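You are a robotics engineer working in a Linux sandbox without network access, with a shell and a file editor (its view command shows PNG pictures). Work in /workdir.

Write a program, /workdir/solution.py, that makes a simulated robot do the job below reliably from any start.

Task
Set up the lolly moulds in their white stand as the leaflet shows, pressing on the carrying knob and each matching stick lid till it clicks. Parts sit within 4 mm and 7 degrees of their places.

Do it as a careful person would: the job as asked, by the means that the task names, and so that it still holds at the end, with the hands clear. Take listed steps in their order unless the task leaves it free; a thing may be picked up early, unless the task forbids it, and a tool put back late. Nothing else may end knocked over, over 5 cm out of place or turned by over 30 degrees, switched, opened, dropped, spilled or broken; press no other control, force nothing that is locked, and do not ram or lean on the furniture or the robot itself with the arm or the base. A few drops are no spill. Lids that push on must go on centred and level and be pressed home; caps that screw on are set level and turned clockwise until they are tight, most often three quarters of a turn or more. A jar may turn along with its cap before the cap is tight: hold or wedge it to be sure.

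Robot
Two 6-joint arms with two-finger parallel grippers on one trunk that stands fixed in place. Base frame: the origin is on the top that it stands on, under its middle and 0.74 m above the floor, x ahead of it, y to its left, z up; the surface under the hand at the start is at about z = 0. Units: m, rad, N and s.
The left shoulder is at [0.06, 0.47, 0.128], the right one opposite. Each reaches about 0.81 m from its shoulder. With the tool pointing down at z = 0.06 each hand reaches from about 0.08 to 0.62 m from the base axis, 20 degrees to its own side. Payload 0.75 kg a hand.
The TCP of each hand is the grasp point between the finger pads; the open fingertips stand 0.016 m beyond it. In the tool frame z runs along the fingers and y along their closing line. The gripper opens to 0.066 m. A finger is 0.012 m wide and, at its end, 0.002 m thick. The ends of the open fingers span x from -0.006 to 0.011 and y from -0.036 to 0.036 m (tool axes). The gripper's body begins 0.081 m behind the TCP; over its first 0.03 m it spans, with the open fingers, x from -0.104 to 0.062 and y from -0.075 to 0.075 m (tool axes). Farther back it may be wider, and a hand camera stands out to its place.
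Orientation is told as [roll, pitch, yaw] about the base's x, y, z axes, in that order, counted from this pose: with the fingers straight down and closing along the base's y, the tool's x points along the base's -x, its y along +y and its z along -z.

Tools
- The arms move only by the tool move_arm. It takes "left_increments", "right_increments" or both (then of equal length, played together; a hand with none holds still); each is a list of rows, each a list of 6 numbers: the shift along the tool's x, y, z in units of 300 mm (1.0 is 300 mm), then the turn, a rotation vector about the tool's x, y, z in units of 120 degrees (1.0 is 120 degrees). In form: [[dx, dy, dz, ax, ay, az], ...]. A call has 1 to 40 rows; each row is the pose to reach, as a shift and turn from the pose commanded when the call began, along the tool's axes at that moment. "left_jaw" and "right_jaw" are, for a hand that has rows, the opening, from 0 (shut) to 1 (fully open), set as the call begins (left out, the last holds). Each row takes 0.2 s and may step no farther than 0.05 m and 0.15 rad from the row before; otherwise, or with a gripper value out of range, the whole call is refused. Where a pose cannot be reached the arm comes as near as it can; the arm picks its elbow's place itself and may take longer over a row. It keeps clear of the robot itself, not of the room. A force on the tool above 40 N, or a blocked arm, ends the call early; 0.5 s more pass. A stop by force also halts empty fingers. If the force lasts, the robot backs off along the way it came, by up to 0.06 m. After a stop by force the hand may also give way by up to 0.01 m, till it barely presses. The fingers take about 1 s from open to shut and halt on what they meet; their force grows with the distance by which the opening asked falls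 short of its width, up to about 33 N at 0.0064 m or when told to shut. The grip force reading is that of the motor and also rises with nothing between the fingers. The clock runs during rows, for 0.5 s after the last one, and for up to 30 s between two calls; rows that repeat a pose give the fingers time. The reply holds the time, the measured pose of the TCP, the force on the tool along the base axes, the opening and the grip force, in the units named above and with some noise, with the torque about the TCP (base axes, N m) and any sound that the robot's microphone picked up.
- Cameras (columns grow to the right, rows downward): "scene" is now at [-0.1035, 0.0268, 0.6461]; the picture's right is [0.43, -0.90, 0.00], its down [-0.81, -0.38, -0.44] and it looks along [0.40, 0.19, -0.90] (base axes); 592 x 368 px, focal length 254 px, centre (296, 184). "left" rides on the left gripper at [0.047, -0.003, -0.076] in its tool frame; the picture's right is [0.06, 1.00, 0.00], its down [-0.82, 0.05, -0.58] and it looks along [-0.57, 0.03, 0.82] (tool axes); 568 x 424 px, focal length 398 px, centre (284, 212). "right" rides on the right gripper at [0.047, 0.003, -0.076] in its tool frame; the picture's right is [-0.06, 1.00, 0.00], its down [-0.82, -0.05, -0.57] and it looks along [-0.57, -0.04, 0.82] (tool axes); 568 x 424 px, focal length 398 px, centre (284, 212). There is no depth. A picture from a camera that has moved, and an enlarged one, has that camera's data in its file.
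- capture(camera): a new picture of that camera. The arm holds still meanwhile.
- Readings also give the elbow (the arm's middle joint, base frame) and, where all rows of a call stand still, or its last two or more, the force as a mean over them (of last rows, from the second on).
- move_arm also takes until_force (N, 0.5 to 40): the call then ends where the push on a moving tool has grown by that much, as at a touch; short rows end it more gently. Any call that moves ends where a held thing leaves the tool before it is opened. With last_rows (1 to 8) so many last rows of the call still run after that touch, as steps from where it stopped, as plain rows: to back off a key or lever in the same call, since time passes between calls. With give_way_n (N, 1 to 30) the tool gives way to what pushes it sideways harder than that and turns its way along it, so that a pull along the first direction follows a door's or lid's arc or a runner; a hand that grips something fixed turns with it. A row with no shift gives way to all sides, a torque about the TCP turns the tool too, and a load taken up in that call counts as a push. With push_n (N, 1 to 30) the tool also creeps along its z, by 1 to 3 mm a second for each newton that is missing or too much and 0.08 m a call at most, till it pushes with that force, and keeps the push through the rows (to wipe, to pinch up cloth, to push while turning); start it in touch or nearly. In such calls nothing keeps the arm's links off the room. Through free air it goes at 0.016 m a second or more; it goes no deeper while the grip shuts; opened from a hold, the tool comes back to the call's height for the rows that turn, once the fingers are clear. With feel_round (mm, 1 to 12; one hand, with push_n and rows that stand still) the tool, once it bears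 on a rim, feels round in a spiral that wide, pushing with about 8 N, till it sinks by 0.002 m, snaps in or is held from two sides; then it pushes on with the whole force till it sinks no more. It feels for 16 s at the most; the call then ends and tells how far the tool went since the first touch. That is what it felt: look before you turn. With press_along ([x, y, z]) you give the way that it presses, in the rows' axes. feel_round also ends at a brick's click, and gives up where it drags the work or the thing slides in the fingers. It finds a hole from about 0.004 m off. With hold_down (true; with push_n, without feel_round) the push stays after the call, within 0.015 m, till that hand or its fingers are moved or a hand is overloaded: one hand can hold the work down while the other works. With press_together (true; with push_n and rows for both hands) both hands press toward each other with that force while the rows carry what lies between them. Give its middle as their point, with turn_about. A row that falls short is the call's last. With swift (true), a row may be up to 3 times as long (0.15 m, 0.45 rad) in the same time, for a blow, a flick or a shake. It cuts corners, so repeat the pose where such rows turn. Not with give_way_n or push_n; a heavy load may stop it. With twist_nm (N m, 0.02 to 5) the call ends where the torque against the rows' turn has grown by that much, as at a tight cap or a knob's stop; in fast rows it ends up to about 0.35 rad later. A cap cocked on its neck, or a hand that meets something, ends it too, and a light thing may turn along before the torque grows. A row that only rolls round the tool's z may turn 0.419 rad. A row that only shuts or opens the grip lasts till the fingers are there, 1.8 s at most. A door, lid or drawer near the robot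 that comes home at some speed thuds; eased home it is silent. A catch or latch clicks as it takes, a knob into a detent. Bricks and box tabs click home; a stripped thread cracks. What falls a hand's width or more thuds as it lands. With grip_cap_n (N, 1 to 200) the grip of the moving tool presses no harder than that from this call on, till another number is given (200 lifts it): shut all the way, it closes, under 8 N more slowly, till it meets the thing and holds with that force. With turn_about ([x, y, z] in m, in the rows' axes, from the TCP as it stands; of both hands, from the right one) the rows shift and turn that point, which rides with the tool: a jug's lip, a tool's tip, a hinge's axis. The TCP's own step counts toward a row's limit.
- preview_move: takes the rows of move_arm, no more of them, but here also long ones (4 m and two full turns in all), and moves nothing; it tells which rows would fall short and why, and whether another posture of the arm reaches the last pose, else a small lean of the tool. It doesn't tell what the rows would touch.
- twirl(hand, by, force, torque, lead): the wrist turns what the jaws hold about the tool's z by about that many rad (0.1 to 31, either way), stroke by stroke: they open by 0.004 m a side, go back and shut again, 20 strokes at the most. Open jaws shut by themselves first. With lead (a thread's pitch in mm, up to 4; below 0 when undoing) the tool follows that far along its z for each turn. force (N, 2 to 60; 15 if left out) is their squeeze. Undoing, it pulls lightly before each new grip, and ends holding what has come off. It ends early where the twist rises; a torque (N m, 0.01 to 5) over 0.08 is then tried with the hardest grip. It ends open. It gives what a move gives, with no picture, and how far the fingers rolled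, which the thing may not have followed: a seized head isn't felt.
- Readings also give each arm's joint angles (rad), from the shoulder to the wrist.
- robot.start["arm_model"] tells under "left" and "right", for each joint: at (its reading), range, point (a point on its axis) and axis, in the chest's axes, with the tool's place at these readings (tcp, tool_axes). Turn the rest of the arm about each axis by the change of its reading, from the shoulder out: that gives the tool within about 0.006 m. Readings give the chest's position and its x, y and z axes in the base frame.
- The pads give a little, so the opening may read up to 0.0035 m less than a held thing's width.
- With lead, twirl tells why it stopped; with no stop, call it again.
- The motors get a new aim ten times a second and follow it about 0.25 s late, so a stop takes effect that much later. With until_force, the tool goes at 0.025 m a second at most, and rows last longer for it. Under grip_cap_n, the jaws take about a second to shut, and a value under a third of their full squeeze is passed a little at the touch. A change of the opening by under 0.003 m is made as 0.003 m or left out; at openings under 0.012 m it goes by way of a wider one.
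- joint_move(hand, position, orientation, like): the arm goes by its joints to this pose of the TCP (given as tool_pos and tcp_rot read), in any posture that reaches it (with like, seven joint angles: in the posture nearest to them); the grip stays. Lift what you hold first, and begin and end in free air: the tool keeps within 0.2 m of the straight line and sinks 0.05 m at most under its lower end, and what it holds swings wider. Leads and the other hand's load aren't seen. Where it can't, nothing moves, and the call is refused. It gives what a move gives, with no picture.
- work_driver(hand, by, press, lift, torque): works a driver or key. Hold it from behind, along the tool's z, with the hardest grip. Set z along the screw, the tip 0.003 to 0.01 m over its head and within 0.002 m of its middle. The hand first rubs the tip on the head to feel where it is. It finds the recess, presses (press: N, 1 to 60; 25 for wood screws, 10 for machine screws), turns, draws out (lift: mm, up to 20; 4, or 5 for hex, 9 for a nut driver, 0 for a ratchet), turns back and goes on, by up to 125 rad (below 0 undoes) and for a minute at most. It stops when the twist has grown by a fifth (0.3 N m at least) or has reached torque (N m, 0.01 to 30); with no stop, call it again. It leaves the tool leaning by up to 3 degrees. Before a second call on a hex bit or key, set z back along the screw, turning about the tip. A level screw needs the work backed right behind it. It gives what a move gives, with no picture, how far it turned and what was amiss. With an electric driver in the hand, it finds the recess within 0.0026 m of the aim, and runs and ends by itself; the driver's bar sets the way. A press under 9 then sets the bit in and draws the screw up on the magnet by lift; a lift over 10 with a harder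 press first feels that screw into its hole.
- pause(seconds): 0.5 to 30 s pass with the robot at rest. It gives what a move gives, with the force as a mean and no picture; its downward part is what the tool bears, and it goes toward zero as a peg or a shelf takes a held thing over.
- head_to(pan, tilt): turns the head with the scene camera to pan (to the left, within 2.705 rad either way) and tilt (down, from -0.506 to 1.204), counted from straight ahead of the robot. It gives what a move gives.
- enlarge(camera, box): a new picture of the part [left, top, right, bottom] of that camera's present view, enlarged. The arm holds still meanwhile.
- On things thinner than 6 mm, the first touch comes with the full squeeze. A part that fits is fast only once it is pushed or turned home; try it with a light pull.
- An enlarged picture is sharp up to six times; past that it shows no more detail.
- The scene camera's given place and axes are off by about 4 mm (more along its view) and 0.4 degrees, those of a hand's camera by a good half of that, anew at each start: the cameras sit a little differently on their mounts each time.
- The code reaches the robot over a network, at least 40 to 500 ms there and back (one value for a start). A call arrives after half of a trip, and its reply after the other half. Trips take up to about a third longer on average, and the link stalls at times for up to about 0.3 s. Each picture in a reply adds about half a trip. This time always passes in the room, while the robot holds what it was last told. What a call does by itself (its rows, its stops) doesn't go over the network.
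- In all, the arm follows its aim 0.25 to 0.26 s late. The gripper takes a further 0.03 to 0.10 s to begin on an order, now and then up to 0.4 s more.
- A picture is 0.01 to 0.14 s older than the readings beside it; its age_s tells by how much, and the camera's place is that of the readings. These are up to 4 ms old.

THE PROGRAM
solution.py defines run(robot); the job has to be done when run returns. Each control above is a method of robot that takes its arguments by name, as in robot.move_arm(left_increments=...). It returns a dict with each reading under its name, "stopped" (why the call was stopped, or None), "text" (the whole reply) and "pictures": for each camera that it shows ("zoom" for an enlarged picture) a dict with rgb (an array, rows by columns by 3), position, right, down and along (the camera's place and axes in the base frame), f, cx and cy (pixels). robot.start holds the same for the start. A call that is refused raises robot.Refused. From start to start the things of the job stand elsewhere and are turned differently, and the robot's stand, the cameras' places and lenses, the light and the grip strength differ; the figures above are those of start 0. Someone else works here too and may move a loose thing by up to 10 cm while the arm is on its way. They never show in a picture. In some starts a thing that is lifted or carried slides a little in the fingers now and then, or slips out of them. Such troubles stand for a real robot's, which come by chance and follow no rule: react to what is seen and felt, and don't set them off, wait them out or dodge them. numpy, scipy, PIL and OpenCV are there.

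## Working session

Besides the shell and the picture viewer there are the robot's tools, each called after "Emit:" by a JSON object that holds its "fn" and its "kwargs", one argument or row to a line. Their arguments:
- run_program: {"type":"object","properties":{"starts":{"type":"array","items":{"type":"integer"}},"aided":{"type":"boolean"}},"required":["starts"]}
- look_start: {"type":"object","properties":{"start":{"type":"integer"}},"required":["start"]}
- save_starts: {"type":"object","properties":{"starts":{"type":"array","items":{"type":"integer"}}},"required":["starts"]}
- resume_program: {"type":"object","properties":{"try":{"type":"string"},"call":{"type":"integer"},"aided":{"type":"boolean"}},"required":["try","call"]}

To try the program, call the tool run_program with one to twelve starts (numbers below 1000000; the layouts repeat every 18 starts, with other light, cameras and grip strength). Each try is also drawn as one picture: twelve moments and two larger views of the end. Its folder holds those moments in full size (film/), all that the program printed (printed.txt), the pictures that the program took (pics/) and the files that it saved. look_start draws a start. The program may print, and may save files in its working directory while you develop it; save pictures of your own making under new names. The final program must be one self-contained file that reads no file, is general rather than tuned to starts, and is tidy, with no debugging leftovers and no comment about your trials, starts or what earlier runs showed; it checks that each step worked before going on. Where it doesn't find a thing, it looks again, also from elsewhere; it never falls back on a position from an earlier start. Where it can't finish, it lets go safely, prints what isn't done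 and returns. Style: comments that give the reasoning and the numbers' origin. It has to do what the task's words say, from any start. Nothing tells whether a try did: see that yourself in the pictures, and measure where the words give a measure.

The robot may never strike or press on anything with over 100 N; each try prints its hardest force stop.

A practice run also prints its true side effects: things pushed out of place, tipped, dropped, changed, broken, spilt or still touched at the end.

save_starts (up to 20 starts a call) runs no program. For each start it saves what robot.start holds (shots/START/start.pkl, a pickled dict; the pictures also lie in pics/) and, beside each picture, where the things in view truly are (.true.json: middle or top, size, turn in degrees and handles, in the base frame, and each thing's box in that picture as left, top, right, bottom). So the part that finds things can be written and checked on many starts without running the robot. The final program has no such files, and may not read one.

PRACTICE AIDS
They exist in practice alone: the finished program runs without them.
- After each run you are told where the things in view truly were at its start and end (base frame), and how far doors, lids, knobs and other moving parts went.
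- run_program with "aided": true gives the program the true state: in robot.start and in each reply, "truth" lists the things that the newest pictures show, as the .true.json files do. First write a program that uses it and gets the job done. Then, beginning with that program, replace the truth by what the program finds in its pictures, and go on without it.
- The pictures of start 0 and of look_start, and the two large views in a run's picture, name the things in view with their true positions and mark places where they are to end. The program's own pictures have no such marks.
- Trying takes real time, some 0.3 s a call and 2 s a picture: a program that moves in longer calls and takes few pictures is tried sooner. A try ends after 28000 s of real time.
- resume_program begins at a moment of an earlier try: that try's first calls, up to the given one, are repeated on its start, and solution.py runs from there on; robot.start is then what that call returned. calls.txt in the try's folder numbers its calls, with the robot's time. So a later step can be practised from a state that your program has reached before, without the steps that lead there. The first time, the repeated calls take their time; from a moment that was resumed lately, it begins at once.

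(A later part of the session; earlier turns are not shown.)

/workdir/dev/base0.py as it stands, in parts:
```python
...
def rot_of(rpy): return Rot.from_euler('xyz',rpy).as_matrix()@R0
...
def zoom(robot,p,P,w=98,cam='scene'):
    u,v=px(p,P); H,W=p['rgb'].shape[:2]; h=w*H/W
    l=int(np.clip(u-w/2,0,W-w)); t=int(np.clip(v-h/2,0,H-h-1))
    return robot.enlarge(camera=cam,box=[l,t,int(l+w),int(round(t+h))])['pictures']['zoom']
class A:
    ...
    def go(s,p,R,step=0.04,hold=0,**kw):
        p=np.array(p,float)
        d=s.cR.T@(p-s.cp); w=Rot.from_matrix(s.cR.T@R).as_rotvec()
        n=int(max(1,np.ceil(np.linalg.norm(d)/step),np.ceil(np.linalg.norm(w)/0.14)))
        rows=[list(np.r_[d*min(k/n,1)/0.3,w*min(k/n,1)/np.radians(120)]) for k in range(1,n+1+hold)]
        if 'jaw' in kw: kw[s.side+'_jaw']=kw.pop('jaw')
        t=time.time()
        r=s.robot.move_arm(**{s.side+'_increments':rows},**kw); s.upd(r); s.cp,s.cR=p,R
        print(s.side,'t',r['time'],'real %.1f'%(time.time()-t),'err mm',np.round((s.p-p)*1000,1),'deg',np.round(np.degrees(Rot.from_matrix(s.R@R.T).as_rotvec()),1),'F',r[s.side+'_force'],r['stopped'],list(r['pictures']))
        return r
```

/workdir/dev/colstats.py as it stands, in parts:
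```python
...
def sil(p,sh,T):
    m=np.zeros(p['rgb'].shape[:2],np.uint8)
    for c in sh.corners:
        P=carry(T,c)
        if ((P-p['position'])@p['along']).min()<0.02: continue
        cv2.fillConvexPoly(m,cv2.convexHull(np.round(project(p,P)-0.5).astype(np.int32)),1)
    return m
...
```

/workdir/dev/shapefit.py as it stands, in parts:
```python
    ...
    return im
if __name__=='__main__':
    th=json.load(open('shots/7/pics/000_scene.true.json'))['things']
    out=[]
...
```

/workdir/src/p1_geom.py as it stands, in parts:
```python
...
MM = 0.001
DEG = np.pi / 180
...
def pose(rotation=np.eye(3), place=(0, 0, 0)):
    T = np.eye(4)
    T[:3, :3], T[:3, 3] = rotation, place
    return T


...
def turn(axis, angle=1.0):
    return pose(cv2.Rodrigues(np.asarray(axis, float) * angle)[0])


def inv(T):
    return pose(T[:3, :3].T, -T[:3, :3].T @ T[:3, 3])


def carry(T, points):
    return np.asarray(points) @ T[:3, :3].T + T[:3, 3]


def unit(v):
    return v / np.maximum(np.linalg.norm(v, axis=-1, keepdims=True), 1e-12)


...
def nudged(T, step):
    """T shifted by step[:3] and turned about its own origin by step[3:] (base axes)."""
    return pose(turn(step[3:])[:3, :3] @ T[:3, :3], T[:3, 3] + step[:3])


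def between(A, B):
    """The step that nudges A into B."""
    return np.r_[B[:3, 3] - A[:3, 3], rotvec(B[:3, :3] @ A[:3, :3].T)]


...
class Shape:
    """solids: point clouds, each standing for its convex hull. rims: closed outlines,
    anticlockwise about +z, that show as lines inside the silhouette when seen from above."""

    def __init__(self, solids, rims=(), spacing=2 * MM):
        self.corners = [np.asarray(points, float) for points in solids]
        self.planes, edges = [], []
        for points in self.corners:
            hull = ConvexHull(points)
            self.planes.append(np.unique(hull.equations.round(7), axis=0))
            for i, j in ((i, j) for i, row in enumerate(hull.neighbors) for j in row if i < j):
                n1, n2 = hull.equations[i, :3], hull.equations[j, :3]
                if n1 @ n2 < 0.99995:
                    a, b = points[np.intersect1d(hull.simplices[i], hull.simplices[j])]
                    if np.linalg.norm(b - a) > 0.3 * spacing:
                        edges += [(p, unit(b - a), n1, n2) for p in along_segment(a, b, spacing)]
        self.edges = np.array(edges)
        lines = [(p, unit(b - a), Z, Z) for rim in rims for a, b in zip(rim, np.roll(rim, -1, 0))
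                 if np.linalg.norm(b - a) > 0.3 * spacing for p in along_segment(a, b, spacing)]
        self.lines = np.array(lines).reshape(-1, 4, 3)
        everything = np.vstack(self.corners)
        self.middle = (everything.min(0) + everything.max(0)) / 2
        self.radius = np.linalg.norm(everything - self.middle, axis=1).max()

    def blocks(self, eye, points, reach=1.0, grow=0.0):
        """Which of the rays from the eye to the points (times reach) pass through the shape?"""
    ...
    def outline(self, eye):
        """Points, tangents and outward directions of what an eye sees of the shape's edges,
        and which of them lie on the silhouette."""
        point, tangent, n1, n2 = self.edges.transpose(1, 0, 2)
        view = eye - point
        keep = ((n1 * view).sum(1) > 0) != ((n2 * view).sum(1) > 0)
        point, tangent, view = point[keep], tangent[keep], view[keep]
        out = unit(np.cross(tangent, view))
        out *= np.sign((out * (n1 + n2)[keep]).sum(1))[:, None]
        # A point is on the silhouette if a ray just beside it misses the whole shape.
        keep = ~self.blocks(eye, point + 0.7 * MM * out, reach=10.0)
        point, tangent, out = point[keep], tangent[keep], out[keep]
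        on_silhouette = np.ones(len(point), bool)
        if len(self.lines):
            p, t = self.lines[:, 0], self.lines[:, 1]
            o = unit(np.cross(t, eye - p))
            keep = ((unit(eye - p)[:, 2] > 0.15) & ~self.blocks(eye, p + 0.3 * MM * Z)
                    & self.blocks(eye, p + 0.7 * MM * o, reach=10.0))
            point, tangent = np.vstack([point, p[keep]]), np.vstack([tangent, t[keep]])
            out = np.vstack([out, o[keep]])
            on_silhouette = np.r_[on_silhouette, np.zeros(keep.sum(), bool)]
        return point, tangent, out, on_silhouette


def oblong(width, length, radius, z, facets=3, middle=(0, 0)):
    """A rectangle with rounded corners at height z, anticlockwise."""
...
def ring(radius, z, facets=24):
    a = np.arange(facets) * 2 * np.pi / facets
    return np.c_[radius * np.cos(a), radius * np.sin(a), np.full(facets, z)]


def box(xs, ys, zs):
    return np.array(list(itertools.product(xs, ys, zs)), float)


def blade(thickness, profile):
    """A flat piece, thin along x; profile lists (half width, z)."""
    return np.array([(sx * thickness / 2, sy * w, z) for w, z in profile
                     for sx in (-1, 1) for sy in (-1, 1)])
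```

View /workdir/tmp/a.png

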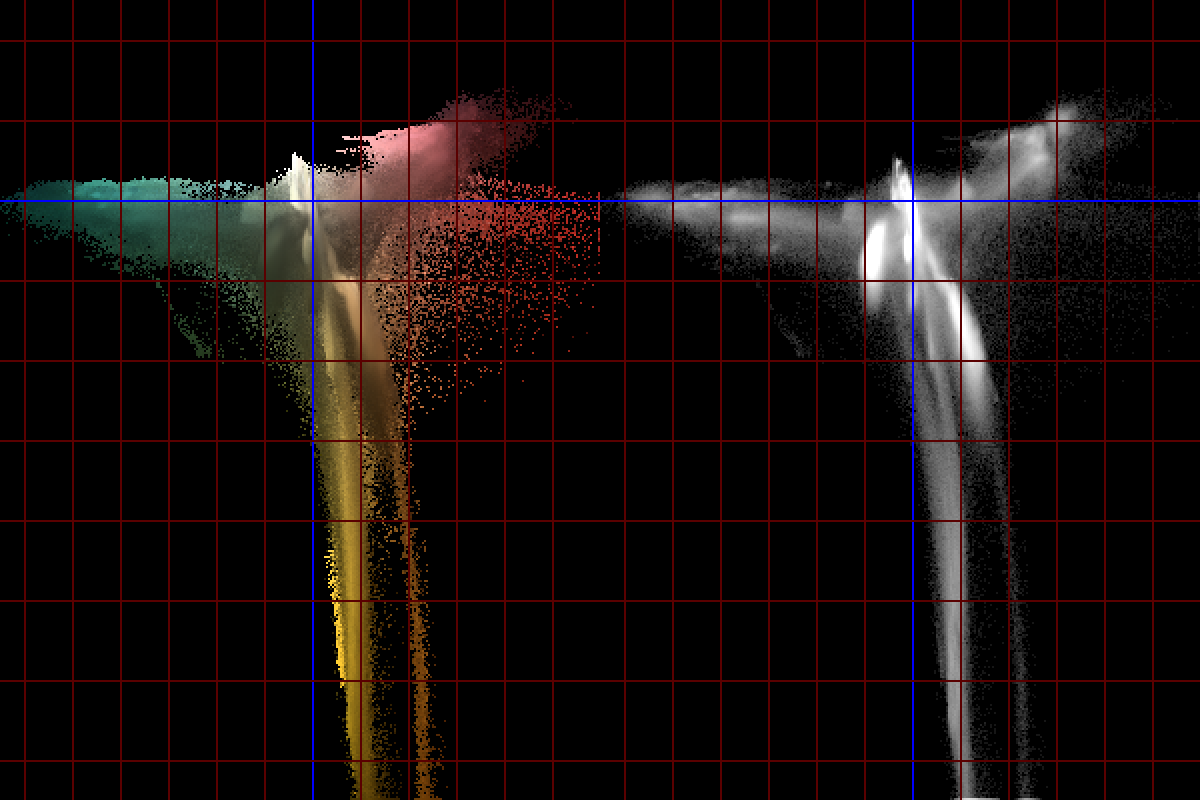

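```bash
cd /workdir && cat > src/p3_view.py <<'E'


# --------------------------------------------------------------------------------------
# Pictures: colour classes, and fitting a shape's edges to them
# --------------------------------------------------------------------------------------

def ramp(x, zero, one):
    return np.clip((x - zero) / (one - zero), 0, 1)


def sample(image, uv):
    """The image at picture points (pixel k has its middle at k + 0.5)."""
    uv = (np.asarray(uv) - 0.5).astype(np.float32)
    flat = uv.reshape(-1, uv.shape[-2], 2)
    got = cv2.remap(image, flat[..., 0], flat[..., 1], cv2.INTER_LINEAR,
                    borderMode=cv2.BORDER_REPLICATE)
    return got.reshape(uv.shape[:-1] + image.shape[2:])


class View:
    """A picture with its camera. tone is the table mat's (red, blue, brightness) as this
    camera last saw it: the mat serves as the grey card against colour casts."""

    def __init__(self, picture, tone=(-0.10, -0.24, 80.0)):
        axes = np.c_[picture["right"], picture["down"], picture["along"]]
        self.T = pose(Rotation.from_matrix(axes).as_matrix(), picture["position"])
        self.f, self.centre = picture["f"], np.array([picture["cx"], picture["cy"]])
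        self.rgb = cv2.GaussianBlur(picture["rgb"].astype(np.float32), (0, 0), 0.7)
        self.size = np.array(self.rgb.shape[1::-1])
        logs = np.log(self.rgb + 6)  # the 6 keeps grain in the dark from looking like colour
        red, blue, green = logs[..., 0] - logs[..., 1], logs[..., 2] - logs[..., 1], self.rgb[..., 1]
        mat = ((np.abs(red + 0.14) < 0.14) & (np.abs(blue + 0.24) < 0.2) & (red + blue < -0.22)
               & (green > 50) & (green < 135))
        if mat.mean() > 0.12:
            tone = tuple(float(np.median(channel[mat])) for channel in (red, blue, green))
        self.tone = tone
        # Log colour ratios against white; the mat lies at (-0.16, -0.12) from it.
        self.red, self.blue = red - tone[0] - 0.16, blue - tone[1] - 0.12
        self.light = self.rgb.max(2) / tone[2]
        self.maps = {}

    @property
    def eye(self):
        return self.T[:3, 3]

    def colour(self, name):
        """How surely each pixel has this colour, from 0 to 1. The limits lie in the gaps
        between the clusters that the things form in the plane of the two ratios."""
        if name not in self.maps:
            r, b, v = self.red, self.blue, self.light
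            yellow_side = 0.14 - 0.12 * b - r
            rule = {
                "pink": lambda: ramp(r, 0.10, 0.22) * ramp(b, -0.10, -0.02) * ramp(v, 0.35, 0.5),
                "teal": lambda: ramp(r, -0.25, -0.38) * ramp(b, -0.40, -0.28),
                "yellow": lambda: ramp(b, -0.38, -0.58) * ramp(yellow_side, -0.03, 0.03),
                "wood": lambda: ramp(r, 0.06, 0.14) * ramp(b, -0.08, -0.16)
                * np.maximum(ramp(yellow_side, 0.03, -0.03), ramp(b, -0.45, -0.3)),
                "white": lambda: ramp(np.abs(r), 0.17, 0.11) * ramp(np.abs(b), 0.24, 0.14)
                * ramp(v, 1.15, 1.6),
                "mat": lambda: ramp(np.abs(r + 0.16), 0.13, 0.08) * ramp(np.abs(b + 0.16), 0.24, 0.16)
                * ramp(v, 1.9, 1.6),
                "black": lambda: ramp(v, 0.85, 0.6) * ramp(r, -0.13, -0.07) * ramp(r, 0.35, 0.22)
                * ramp(b, -0.45, -0.3),
            }[name]
            self.maps[name] = rule().astype(np.float32)
        return self.maps[name]

    def depth(self, points):
        return (np.asarray(points) - self.eye) @ self.T[:3, 2]

    def project(self, points):
        local = (np.asarray(points) - self.eye) @ self.T[:3, :3]
        return self.centre + self.f * local[..., :2] / np.maximum(local[..., 2:], 1e-4)

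    def shows(self, points, margin=0):
        uv = self.project(points)
        return (self.depth(points) > 0.015) & (uv > margin).all(-1) & (uv < self.size - margin).all(-1)

    def on_level(self, uv, z):
        """Where the rays of picture points meet the level z."""
        uv = np.asarray(uv, float)
        rays = np.concatenate([(uv - self.centre) / self.f, np.ones(uv.shape[:-1] + (1,))], -1)
        rays = rays @ self.T[:3, :3].T
        return self.eye + rays * ((z - self.eye[2]) / np.minimum(rays[..., 2:], -1e-3))

    def silhouette(self, shape, T, corner=(0, 0), size=None, scale=1.0):
        size = self.size if size is None else size
        mask = np.zeros((int(size[1]), int(size[0])), np.uint8)
        for points in shape.corners:
            points = carry(T, points)
            points = points[self.depth(points) > 0.01]
            if len(points) > 2:
                uv = np.clip((self.project(points) - corner) * scale - 0.5, -2e4, 2e4)
                cv2.fillConvexPoly(mask, cv2.convexHull((uv * 16).astype(np.int32)), 1, shift=4)
        return mask


def find_edges(view, shape, T, colour, reach, covers):
    """Looks to both sides of the shape's expected edges, up to reach (m), for the picture's.
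    Gives the shape's points, the picture normals, the found places, and their weights."""
    point, tangent, out, on_silhouette = shape.outline(carry(inv(T), view.eye))
    world = carry(T, point)
    keep = view.shows(world, 3)
    for cover, T_cover in covers:
        if keep.any():
            local = inv(T_cover)
            keep[keep] = ~cover.blocks(carry(local, view.eye), carry(local, world[keep]), grow=1 * MM)
    if keep.sum() < 4:
        return None
    point, world, on_silhouette = point[keep], world[keep], on_silhouette[keep]
    uv = view.project(world)
    way = unit(view.project(world + 1e-4 * tangent[keep] @ T[:3, :3].T) - uv)
    normal = way[:, ::-1] * (1, -1)
    normal *= np.sign(((view.project(world + 1e-4 * out[keep] @ T[:3, :3].T) - uv) * normal).sum(1))[:, None]

    span = np.clip(reach * view.f / np.median(view.depth(world)), 2.0, 45.0)
    steps = np.arange(-int(span) - 3, int(span) + 4)
    line = uv[:, None] + steps[None, :, None] * normal[:, None]
    rgb = sum(sample(view.rgb, line + k * way[:, None]) for k in (-1, 0, 1)) / 3
    change = np.linalg.norm(rgb[:, 4:-2] - rgb[:, 2:-4], axis=2)
    own = sample(view.colour(colour), line)
    inside, outside = np.maximum(own[:, :-6], own[:, 1:-5]), np.minimum(own[:, 6:], own[:, 5:-1])
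    # A silhouette has the thing's colour inside and, as a rule, another outside.
    likely = np.where(on_silhouette[:, None], (0.03 + inside) * (1.15 - outside),
                      np.maximum(own[:, :-6], own[:, 6:]))
    peak = np.zeros(change.shape, bool)
    peak[:, 1:-1] = (change[:, 1:-1] >= change[:, :-2]) & (change[:, 1:-1] > change[:, 2:])
    clear = ramp(change, 3, 22) * likely * peak
    offsets = steps[3:-3]
    best = (clear * change ** 0.3 * np.exp(-0.5 * (offsets / (0.7 * span)) ** 2)).argmax(1)
    rows, best = np.arange(len(best)), np.clip(best, 1, len(offsets) - 2)
    before, top, after = (change[rows, best + k] for k in (-1, 0, 1))
    fine = np.clip(0.5 * (before - after) / np.minimum(before - 2 * top + after, -1e-6), -0.5, 0.5)
    return point, normal, uv + (offsets[best] + fine)[:, None] * normal, np.minimum(clear[rows, best], 1)


def spread(place, angle, axes=np.eye(3)):
    """The information matrix for these standard deviations (m, rad) along the given axes."""
    weights = np.diag(1 / np.r_[np.broadcast_to(place, 3), np.broadcast_to(angle, 3)] ** 2)
    both = np.kron(np.eye(2), axes)
    return both @ weights @ both.T


class Fit:
    """T: the pose. seen: the length of edge that was matched. share: that as a part of the
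    length which should show. info: what the pictures tell about the pose."""

    def __init__(self, T, seen=0.0, share=0.0, info=np.zeros((6, 6))):
        self.T, self.seen, self.share, self.info = T, seen, share, info


def edge_equations(view, T, found, tolerance):
    """Misfits (m, at the thing), their derivatives by a nudge of T, and their weights."""
    point, normal, target, weight = found
    world = carry(T, point)
    uv, depth = view.project(world), view.depth(world)
    misfit = ((uv - target) * normal).sum(1) * depth / view.f
    slope = np.c_[normal, -((uv - view.centre) * normal).sum(1) / view.f] @ view.T[:3, :3].T
    limit = np.maximum(tolerance, 1.2 * depth / view.f)
    weight = weight / (1 + (misfit / limit) ** 2) ** 2
    return misfit, np.c_[slope, np.cross(world - T[:3, 3], slope)], weight, limit


def fit(views, shape, T, colour, prior, covers=(), reaches=(5 * MM, 3 * MM, 1.5 * MM, 1 * MM), about=None):
    """The pose near T whose edges best match the views. prior is the information held
    beforehand, about the pose 'about' (T if left out); covers are (shape, pose) in the way."""
    about = T if about is None else about
    result = Fit(T)
    for reach in reaches:
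        found = [(view, find_edges(view, shape, T, colour, reach, covers)) for view in views]
        found = [(view, edges) for view, edges in found if edges is not None]
        if not found:
            return Fit(T)
        for tolerance in reach * np.array([1.0, 0.7, 0.5, 0.4]):
            info, pull, matched, shown = np.zeros((6, 6)), np.zeros(6), 0.0, 0
            for view, edges in found:
                misfit, slope, weight, limit = edge_equations(view, T, edges, tolerance)
                matched += ((np.abs(misfit) < 1.5 * limit) & (edges[3] > 0.1)).sum()
                shown += len(misfit)
                # Neighbouring points err alike, so each counts as good to 0.7 mm only.
                weight = weight / (0.7 * MM) ** 2
                info += slope.T @ (slope * weight[:, None])
                pull -= slope.T @ (misfit * weight)
            T = nudged(T, np.linalg.solve(info + prior, pull - prior @ between(about, T)))
        result = Fit(T, matched * shape.spacing, matched / shown, info)
    return result
E
sed -i 's/        self.corners = \[np.asarray(points, float) for points in solids\]/        self.corners = [np.asarray(points, float) for points in solids]\n        self.spacing = spacing/' src/p1_geom.py
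cat > dev/lib.py <<'E'
import sys,glob,os,json,pickle
_here=os.path.dirname(os.path.abspath(__file__))
for _f in sorted(glob.glob(_here+'/../src/p*.py')): exec(compile(open(_f).read(),_f,'exec'))
def load(png):
    j=json.load(open(png[:-4]+'.json'))
    p={k:(np.array(v) if isinstance(v,list) else v) for k,v in j.items()}
    p['rgb']=cv2.imread(png)[:,:,::-1].copy()
    return p
def truth_pose(t,mid):
    T=turn(Z,t['yaw']*DEG)@turn(Y,t['tilt']*DEG)
    T[:3,3]=np.array(t['centre'])-T[:3,:3]@mid
    return T
def canvas(v,k=1):
    im=v.rgb.clip(0,255).astype(np.uint8)
    return cv2.resize(im,None,fx=k,fy=k,interpolation=cv2.INTER_CUBIC) if k!=1 else im.copy()
def draw(v,shape,T,im,col=(255,0,0)):
    k=im.shape[1]/v.size[0]
    P,_,_,s=shape.outline(carry(inv(T),v.eye))
    W=carry(T,P); ok=v.depth(W)>0.01
    for (u,w),q in zip(v.project(W[ok])*k,s[ok]):
        if 1<=u<im.shape[1] and 0<=w<im.shape[0]: im[int(w),int(u)]=col if q else (0,0,255); im[int(w),int(u)-1]=col if q else (0,0,255)
    return im
def save(ims,cols=1,name='tmp/a.png'):
    h=max(i.shape[0] for i in ims); w=max(i.shape[1] for i in ims); rows=(len(ims)+cols-1)//cols
    W=np.zeros((h*rows,w*cols,3),np.uint8)
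    for k,i in enumerate(ims): W[(k//cols)*h:(k//cols)*h+i.shape[0],(k%cols)*w:(k%cols)*w+i.shape[1]]=i
    cv2.imwrite(name,W[:,:,::-1])
np.set_printoptions(precision=2,suppress=True,linewidth=170)
E
cat > dev/shapefit2.py <<'E'
import sys; sys.path[:0]=['dev']
from lib import *
from scipy.spatial import cKDTree
def mk_lid(v):
    pt,pr,gw,gl,gh,gr,st,sw,sl,s1,sw2,ht,h0,h1,hz1,h2,hz2,h3,hz3=v
    top=104-sl
    return Shape([np.vstack([oblong(30,54,pr,0),oblong(30,54,pr,pt)])*MM,
        np.vstack([oblong(gw,gl,gr,0),oblong(gw,gl,gr,-gh)])*MM,
        blade(st,[(sw/2,0),(sw/2,-sl+s1),(sw2/2,-sl)])*MM,
        blade(ht,[(h0/2,pt),(h1/2,hz1),(h2/2,hz2),(h3/2,hz3),(0,top)])*MM],spacing=.7*MM)
LID0=[4,7,17,41,6,3,4,11,58,6,4,12,18,23,35,20,41,11,45]
def mk_knob(v):
    r0,z1,r2,z2,r3,z3,r4,z4,z5,r6=v
    pr=[(r0,0),(r0,z1),(r2,z2),(r3,z3),(r4,z4),(r4,z5),(r6,103)]
    return Shape([np.vstack([ring(*a,32),ring(*b,32)])*MM for a,b in zip(pr,pr[1:])],spacing=.7*MM)
KNOB0=[13,5,10,15,7.5,80,14,87,98,9]
def mk_mould(v):
    tr,bw,bl,br,wall,ir=v; tw,tl=24,48
    return Shape([np.vstack([oblong(tw,tl,tr,85),oblong(bw,bl,br,0)])*MM],[oblong(tw,tl,tr,85)*MM,oblong(tw-2*wall,tl-2*wall,ir,85)*MM],spacing=.7*MM)
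MOULD0=[5,20,44,5,2,3]
def align(v,sh,T,col,rad=70):
    m=v.silhouette(sh,T,corner=(-rad*2,-rad*2),size=v.size+4*rad).astype(np.float32)
    S=v.colour(col)-v.colour('mat')
    r=cv2.matchTemplate(m[rad:-rad,rad:-rad],S,cv2.TM_CCORR)
    y,x=np.unravel_index(r.argmax(),r.shape)
    d=np.array([rad-x,rad-y])*v.depth(carry(T,sh.middle))/v.f
    return nudged(T,np.r_[v.T[:3,:2]@d,0,0,0])
def shapefit(mk,v0,obs,sd=1.0):
    v=np.array(v0,float)
    for it in range(6):
        sh=mk(v); shs=[mk(v+0.1*e) for e in np.eye(len(v))]
        H=np.eye(len(v))/sd**2; g=-(v-v0)/sd**2; rs=[]
        for o in obs:
            view,col=o['v'],o['col']
            f=fit([view],sh,o['T'],col,spread(0.03,0.1),reaches=(2*MM,1.2*MM,1*MM)); o['T']=T=f.T; o['share']=f.share
            found=find_edges(view,sh,T,col,1.2*MM,())
            mis,J,w,_=edge_equations(view,T,found,0.4*MM)
            eye=carry(inv(T),view.eye); uv=view.project(carry(T,found[0])); dep=view.depth(carry(T,found[0]))
            K=[]
            for s2 in shs:
                P2=s2.outline(eye)[0]; u2=view.project(carry(T,P2))
                dd,ii=cKDTree(u2).query(uv)
                K.append(np.clip(((u2[ii]-uv)*found[1]).sum(1)*dep/view.f/0.1,-1.2*MM,1.2*MM)*(dd*dep/view.f<0.6*MM))
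            K=np.array(K).T; w=w/(0.5*MM)**2
            A=np.c_[K,J]; HH=A.T@(A*w[:,None]); gg=-A.T@(mis*w); n=len(v)
            HH[n:,n:]+=spread(0.03,0.1)
            S=HH[:n,n:]@np.linalg.inv(HH[n:,n:])
            H+=HH[:n,:n]-S@HH[n:,:n]; g+=gg[:n]-S@gg[n:]
            rs.append(np.sqrt((w*mis**2).sum()/w.sum())*1000)
        v+=np.linalg.solve(H,g)
    print('params',v,'\nsd',np.sqrt(np.diag(np.linalg.inv(H))),'\nrms',np.array(rs),'\nshare',np.array([o['share'] for o in obs]))
    return mk(v)
def mkobs(files,things,sh,kind):
    obs=[]
    for fn in files:
        v=View(load(fn))
        for t in things:
            if not t['name'].endswith(kind): continue
            col=t['name'].split()[0] if kind!='knob' else 'white'
            T=truth_pose(t,sh.middle)
            if v.shows(carry(T,np.vstack(sh.corners))).mean()<0.6: continue
            best=None
            for dy in (range(0,360,15) if kind=='knob' else [0]):
                T=align(v,sh,truth_pose(dict(t,yaw=t['yaw']+dy),sh.middle),col,70 if v.f<1000 or v.eye[2]<0.5 else 15)
                f=fit([v],sh,T,col,spread(0.02,0.08))
                if best is None or f.seen>best.seen: best=f
            if best.share>0.7: obs.append(dict(v=v,T=best.T,col=col,fn=fn))
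    return obs
if __name__=='__main__':
    t7=json.load(open('shots/7/pics/000_scene.true.json'))['things']; t15=json.load(open('shots/15/pics/000_scene.true.json'))['things']
    f7=sorted(glob.glob('runs/004_start7/pics/*zoom.png'))+sorted(glob.glob('runs/004_start7/pics/*left.png'))
    f15=sorted(glob.glob('runs/005_start15/pics/*zoom.png'))+sorted(glob.glob('runs/005_start15/pics/*right.png'))[:13]
    kind=sys.argv[1]; mk,v0={'lid':(mk_lid,LID0),'knob':(mk_knob,KNOB0),'mould':(mk_mould,MOULD0)}[kind]
    obs=mkobs(f7,t7,mk(v0),kind)+mkobs(f15,t15,mk(v0),kind)
    print(len(obs))
    sh=shapefit(mk,np.array(v0,float),obs)
    obs.sort(key=lambda o:o['v'].depth(o['T'][:3,3])/o['v'].f)
    save([draw(o['v'],sh,o['T'],canvas(o['v'])) for o in obs[:6]],3,f'tmp/{kind}.png')
E
time (python3 dev/shapefit2.py lid & python3 dev/shapefit2.py mould > tmp/m.txt;  python3 dev/shapefit2.py knob >> tmp/m.txt; wait; cat tmp/m.txt)
```

```text
35
params [ 3.52  7.92 16.3  40.09  6.85  3.07  3.32 10.64 58.2   5.61  4.12 11.36 15.93 21.66 35.84 17.78 42.68  8.55 45.62] 
sd [0.05 0.06 0.13 0.08 0.03 0.16 0.06 0.03 0.05 0.1  0.12 0.08 0.07 0.06 0.16 0.15 0.1  0.32 0.1 ] 
rms [0.1  0.12 0.09 0.11 0.13 0.12 0.12 0.1  0.11 0.13 0.12 0.13 0.13 0.11 0.17 0.23 0.23 0.25 0.08 0.09 0.12 0.1  0.1  0.08 0.11 0.15 0.13 0.11 0.24 0.13 0.2  0.14 0.09
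 0.21 0.13] 
share [0.83 0.98 0.85 0.9  0.95 0.97 0.98 0.85 0.8  0.94 0.96 0.93 0.94 0.97 0.97 0.8  0.81 0.81 0.99 0.99 0.95 1.   0.98 0.99 0.96 0.94 0.97 0.95 0.97 0.95 0.76 0.85 0.91
 0.98 0.99]
17
params [ 4.73 20.46 45.84  6.41  1.96  5.  ] 
sd [0.06 0.1  0.12 0.16 0.02 0.1 ] 
rms [0.14 0.12 0.16 0.15 0.13 0.21 0.14 0.13 0.38 0.38 0.28 0.38 0.38 0.25 0.38 0.38 0.25] 
share [0.99 0.93 0.74 0.95 0.99 0.99 0.97 0.99 1.   1.   0.96 1.   1.   0.98 1.   1.   0.98]
12
params [13.32  4.81  9.99 14.9   8.02 78.79 14.08 86.06 98.    9.17] 
sd [0.05 0.11 0.03 0.12 0.03 0.14 0.03 0.09 0.08 0.13] 
rms [0.09 0.13 0.2  0.29 0.13 0.09 0.12 0.12 0.19 0.08 0.16 0.13] 
share [0.76 0.81 0.79 0.88 0.94 0.92 0.95 0.91 0.98 0.91 0.98 0.8 ]
real	0m31.339s
user	0m42.210s
sys	0m1.468s
```

```bash
cd /workdir && python3 -c "
import cv2,numpy as np
a=cv2.imread('tmp/mould.png');b=cv2.imread('tmp/lid.png')
cv2.imwrite('tmp/a.png',np.vstack([a[:424,:1704],b[:424,:1704]]))"
```

```text
(no output)
```

View /workdir/tmp/a.png

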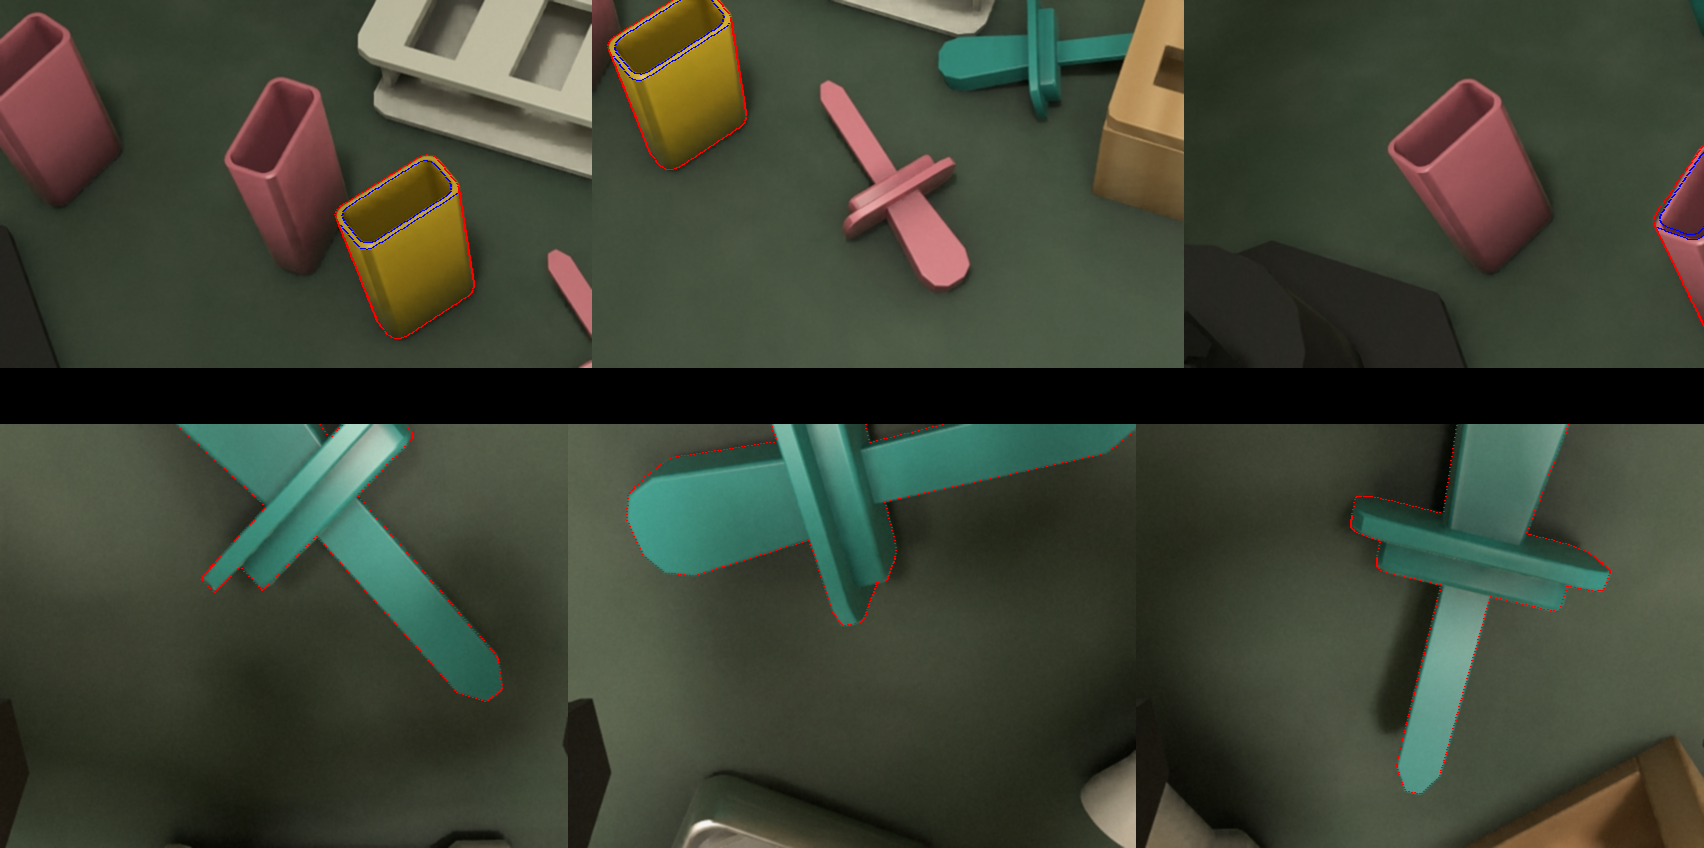

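```bash
cd /workdir && python3 - <<'E'
s=open('src/p1_geom.py').read()
s=s.replace('''    """solids: point clouds, each standing for its convex hull. rims: closed outlines,
    anticlockwise about +z, that show as lines inside the silhouette when seen from above."""''','''    """solids: point clouds, each standing for its convex hull. rims: (outline, depth) of
    level rims, anticlockwise about +z, that show as lines inside the silhouette. A depth is
    the thickness of the plate round a hole: where its wall shows, the lower edge is the sharp one."""''')
s=s.replace('''        lines = [(p, unit(b - a), Z, Z) for rim in rims for a, b in zip(rim, np.roll(rim, -1, 0))
''','''        lines = [(p, unit(b - a), np.cross(Z, unit(b - a)), depth * Z)
                 for rim, depth in rims for a, b in zip(rim, np.roll(rim, -1, 0))
''')
s=s.replace('''            p, t = self.lines[:, 0], self.lines[:, 1]
            o = unit(np.cross(t, eye - p))
            keep = ((unit(eye - p)[:, 2] > 0.15) & ~self.blocks(eye, p + 0.3 * MM * Z)
                    & self.blocks(eye, p + 0.7 * MM * o, reach=10.0))
''','''            p, t, wall, depth = self.lines.transpose(1, 0, 2)
            o = unit(np.cross(t, eye - p))
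            keep = ((unit(eye - p)[:, 2] > 0.15) & ~self.blocks(eye, p + 0.3 * MM * Z)
                    & self.blocks(eye, p + 0.7 * MM * o, reach=10.0)
                    & self.blocks(eye, p - 0.7 * MM * o, reach=10.0))
            p = p - depth * (((eye - p) * wall).sum(1) > 0)[:, None]
''')
open('src/p1_geom.py','w').write(s)
s=open('dev/shapefit2.py').read()
s=s.replace("[oblong(tw,tl,tr,85)*MM,oblong(tw-2*wall,tl-2*wall,ir,85)*MM]","[(oblong(tw,tl,tr,85)*MM,0),(oblong(tw-2*wall,tl-2*wall,ir,85)*MM,0)]")
s=s.replace("def align(","""def mk_stand(v):
    h,th,r,sw,sl,px_,py_,bh,sr,wx,wy=v
    return Shape([np.vstack([oblong(168,156,r,h),oblong(168,156,r,h-th)])*MM,np.vstack([oblong(168,156,r,0),oblong(168,156,r,bh)])*MM,
       np.vstack([ring(sr,h,16),ring(sr,63,16)])*MM]+[box((s*(wx-4),s*wx),(-wy,wy),(bh,h-th))*MM for s in (-1,1)],
       [(oblong(sw,sl,0,h,middle=(i*px_,j*py_))*MM,th*MM) for i in (-1,0,1) for j in (-1,1)],spacing=1.5*MM)
STAND0=[50,4,12,24,48,50,43,4,6,80,70]
def align(""")
s=s.replace("if kind!='knob' else 'white'","if kind in ('lid','mould') else 'white'").replace("'mould':(mk_mould,MOULD0)}","'mould':(mk_mould,MOULD0),'stand':(mk_stand,STAND0)}").replace("mean()<0.6","mean()<0.45").replace("best.share>0.7","best.share>0.55")
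open('dev/shapefit2.py','w').write(s)
E
cat dev/base0.py > solution.py; cat >> solution.py <<'E'
def run(robot):
    things=robot.start['truth']
    L=A(robot,'left'); Rr=A(robot,'right')
    st=[t for t in things if t['name']=='lolly stand'][0]
    c=np.array(st['centre'])+[0,0,0.018]
    rng=np.random.default_rng(1)
    log=[]
    L.go([0.3,0.4,0.3],rot_of([0,0,0])); Rr.go([0.3,-0.35,0.3],rot_of([0,0,0]))
    p=robot.capture(camera='scene')['pictures']['scene']
    zoom(robot,p,c,w=130)
    for arm,az0 in ((L,-0.9),(Rr,1.0)):
        if arm is Rr and c[1]>0.05: break
        for k in range(26):
            if k%3==0 or k<2:
                yaw=az0+[0,0,0,1.2,0,0,-1.2,0,0,2.2,0,0,-2.2,0,0,0,0,0,0.6,0,0,-.6,0,0,0,0][k]
                tilt=rng.uniform(0.0,0.4)
                ax=np.array([np.sin(az0),-np.cos(az0),0])
                R=Rot.from_rotvec(ax*tilt).as_matrix()@rot_of([0,0,yaw])
                d=R@np.array([-0.38,0,0.92])
                pos=c-d*rng.uniform(0.25,0.29)-R@np.array([0.047,0,-0.076])
                arm.go(pos,R,hold=1)
            else:
                arm.go(pos+rng.normal(0,0.008,3),Rot.from_rotvec(rng.normal(0,0.04,3)).as_matrix()@R,hold=1)
            pic=robot.capture(camera=arm.side)['pictures'][arm.side]
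            log.append(dict(side=arm.side,pic=pic,r={k:v for k,v in arm.r.items() if k!='pictures'},cp=arm.cp,cR=arm.cR))
        arm.go([0.3,0.4 if arm is L else -0.4,0.3],rot_of([0,0,0]))
    pickle.dump(dict(log=log,stand=st,model=robot.start['arm_model']),open('log.pkl','wb'))
    import sys
E
sed -i 's/^        print(s.side,/        if r["stopped"]: print(s.side,/' solution.py
```

```text
(no output)
```

Emit:
{"fn": "run_program", "kwargs": {
  "starts": [1,12],
  "aided": true
}}

```text
start 1: the program ran to its end; ended at 157 s after 110 calls; force stops 0; side effects: none; picture: runs/006_start1/film.png
truly, at the start (base frame, m): lolly stand middle [0.233, -0.045, 0.032], turned 91.0 degrees; pink lolly mould middle [0.227, 0.086, 0.043], turned -73.0 degrees; yellow lolly mould middle [0.102, -0.037, 0.043], turned 3.0 degrees; teal lolly mould middle [0.309, 0.101, 0.043], turned 170.0 degrees; teal lolly mould middle [0.021, 0.22, 0.043], turned -143.0 degrees; yellow lolly mould middle [0.394, 0.095, 0.043], turned 100.0 degrees; pink lolly mould middle [0.181, 0.224, 0.043], turned -81.0 degrees; pink stick lid middle [0.377, -0.321, 0.017], turned -113.0 degrees; yellow stick lid middle [0.301, -0.394, 0.017], turned 36.0 degrees; teal stick lid middle [0.134, -0.263, 0.017], turned 10.0 degrees; teal stick lid middle [0.106, -0.111, 0.017], turned -127.0 degrees; yellow stick lid middle [0.22, -0.305, 0.017], turned 23.0 degrees; pink stick lid middle [0.383, -0.125, 0.017], turned 166.0 degrees; carrying knob middle [0.084, -0.188, 0.014], turned 41.0 degrees; drying holder middle [0.289, -0.199, 0.035], turned -87.0 degrees; guide post middle [0.359, -0.463, 0.099], turned -87.0 degrees
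truly, at the end (base frame, m): lolly stand middle [0.233, -0.045, 0.032], turned 91.0 degrees; pink lolly mould middle [0.227, 0.086, 0.043], turned -73.0 degrees; yellow lolly mould middle [0.102, -0.037, 0.043], turned 3.0 degrees; teal lolly mould middle [0.309, 0.101, 0.043], turned 170.0 degrees; teal lolly mould middle [0.021, 0.22, 0.043], turned -143.0 degrees; yellow lolly mould middle [0.394, 0.095, 0.043], turned 100.0 degrees; pink lolly mould middle [0.181, 0.224, 0.043], turned -81.0 degrees; pink stick lid middle [0.377, -0.321, 0.017], turned -113.0 degrees; yellow stick lid middle [0.301, -0.394, 0.017], turned 36.0 degrees; teal stick lid middle [0.134, -0.263, 0.017], turned 10.0 degrees; teal stick lid middle [0.106, -0.111, 0.017], turned -127.0 degrees; yellow stick lid middle [0.22, -0.305, 0.017], turned 23.0 degrees; pink stick lid middle [0.383, -0.125, 0.017], turned 166.0 degrees; carrying knob middle [0.084, -0.188, 0.014], turned 41.0 degrees; drying holder middle [0.289, -0.199, 0.035], turned -87.0 degrees; lolly set leaflet middle [0.579, 0.07, 0.133], turned -92.0 degrees
left t 81.9 real 1.1 err mm [-261.3 -166.6 -125.3] deg [-1.9 -3.4 23.9] F [2.0, -12.8, -0.3] stopped in row 8 (left hand): the arm was blocked (upper arm on something outside); the commanded pose is now the measured one []

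start 12: the program ran to its end; ended at 110 s after 110 calls; force stops 0; side effects: none; picture: runs/006_start12/film.png
truly, at the start (base frame, m): lolly stand middle [0.282, -0.019, 0.032], turned 96.0 degrees; pink lolly mould middle [0.275, 0.166, 0.043], turned 61.0 degrees; yellow lolly mould middle [0.105, 0.204, 0.043], turned -57.0 degrees; teal lolly mould middle [0.288, 0.289, 0.043], turned 127.0 degrees; teal lolly mould middle [0.13, 0.049, 0.043], turned 46.0 degrees; yellow lolly mould middle [0.424, 0.01, 0.043], turned 77.0 degrees; pink lolly mould middle [0.18, 0.282, 0.043], turned 139.0 degrees; pink stick lid middle [0.288, -0.268, 0.017], turned -48.0 degrees; yellow stick lid middle [0.415, -0.258, 0.017], turned 35.0 degrees; teal stick lid middle [0.171, -0.1, 0.017], turned -25.0 degrees; teal stick lid middle [0.32, -0.35, 0.017], turned -159.0 degrees; yellow stick lid middle [0.183, -0.31, 0.017], turned 168.0 degrees; pink stick lid middle [0.122, -0.233, 0.017], turned -26.0 degrees; carrying knob middle [0.201, -0.264, 0.013], turned -65.0 degrees; drying holder middle [0.296, -0.174, 0.035], turned -87.0 degrees; lolly set leaflet middle [0.584, 0.031, 0.133], turned -90.0 degrees
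truly, at the end (base frame, m): lolly stand middle [0.282, -0.019, 0.032], turned 96.0 degrees; pink lolly mould middle [0.275, 0.166, 0.043], turned 61.0 degrees; yellow lolly mould middle [0.105, 0.204, 0.043], turned -57.0 degrees; teal lolly mould middle [0.288, 0.289, 0.043], turned 127.0 degrees; teal lolly mould middle [0.13, 0.049, 0.043], turned 46.0 degrees; yellow lolly mould middle [0.424, 0.01, 0.043], turned 77.0 degrees; pink lolly mould middle [0.18, 0.282, 0.043], turned 139.0 degrees; pink stick lid middle [0.288, -0.268, 0.017], turned -48.0 degrees; yellow stick lid middle [0.415, -0.258, 0.017], turned 35.0 degrees; teal stick lid middle [0.171, -0.1, 0.017], turned -25.0 degrees; teal stick lid middle [0.32, -0.35, 0.017], turned -159.0 degrees; yellow stick lid middle [0.183, -0.31, 0.017], turned 168.0 degrees; pink stick lid middle [0.122, -0.233, 0.017], turned -26.0 degrees; carrying knob middle [0.201, -0.264, 0.013], turned -65.0 degrees; drying holder middle [0.296, -0.174, 0.035], turned -87.0 degrees; lolly set leaflet middle [0.584, 0.031, 0.133], turned -90.0 degrees
right t 73.8 real 1.0 err mm [-93.1 -26.9   5.9] deg [ -5.2 -11.3 108.4] F [3.0, 4.8, 2.9] stopped in row 6 (right hand): the arm was blocked (hand on the other arm); the commanded pose is now the measured one []
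right t 96.0 real 0.9 err mm [ 61.2 -47.3  37.7] deg [ -8.2 -15.1 100.2] F [3.7, 4.8, 4.6] stopped in row 2 (right hand): the arm was blocked (hand on the other arm); the commanded pose is now the measured one []
```

```bash
cd /workdir; ls -la --time-style=full-iso runs/00[67]*/ | grep -v pics; tail -1 runs/00[67]*/calls.txt
```

```text
runs/006_start1/:
total 38416
drwxr-xr-x 4 agent agent     4096 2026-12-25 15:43:30.588068149 +0000 .
drwxr-xr-x 8 agent agent     4096 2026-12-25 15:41:41.804063561 +0000 ..
-rw-r--r-- 1 agent agent     2073 1970-01-01 00:00:00.000000000 +0000 calls.txt
drwxr-xr-x 2 agent agent     4096 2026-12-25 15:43:30.548068147 +0000 film
-rw-r--r-- 1 agent agent  1481406 1970-01-01 00:00:00.000000000 +0000 film.png
-rw-r--r-- 1 agent agent 37823670 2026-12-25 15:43:23.104067833 +0000 log.pkl
-rw-r--r-- 1 agent agent      223 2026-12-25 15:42:28.756065541 +0000 printed.txt
-rw-r--r-- 1 agent agent     3048 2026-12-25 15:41:41.810947693 +0000 solution.py

runs/006_start12/:
total 38504
drwxr-xr-x 4 agent agent     4096 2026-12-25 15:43:08.840067232 +0000 .
drwxr-xr-x 8 agent agent     4096 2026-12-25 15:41:41.804063561 +0000 ..
-rw-r--r-- 1 agent agent     2041 1970-01-01 00:00:00.000000000 +0000 calls.txt
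drwxr-xr-x 2 agent agent     4096 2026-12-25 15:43:08.808067230 +0000 film
-rw-r--r-- 1 agent agent  1571216 1970-01-01 00:00:00.000000000 +0000 film.png
-rw-r--r-- 1 agent agent 37825301 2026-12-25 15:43:00.576066883 +0000 log.pkl
-rw-r--r-- 1 agent agent      426 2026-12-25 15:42:47.504066332 +0000 printed.txt
-rw-r--r-- 1 agent agent     3048 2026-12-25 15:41:41.658877354 +0000 solution.pytail: option used in invalid context -- 1
```

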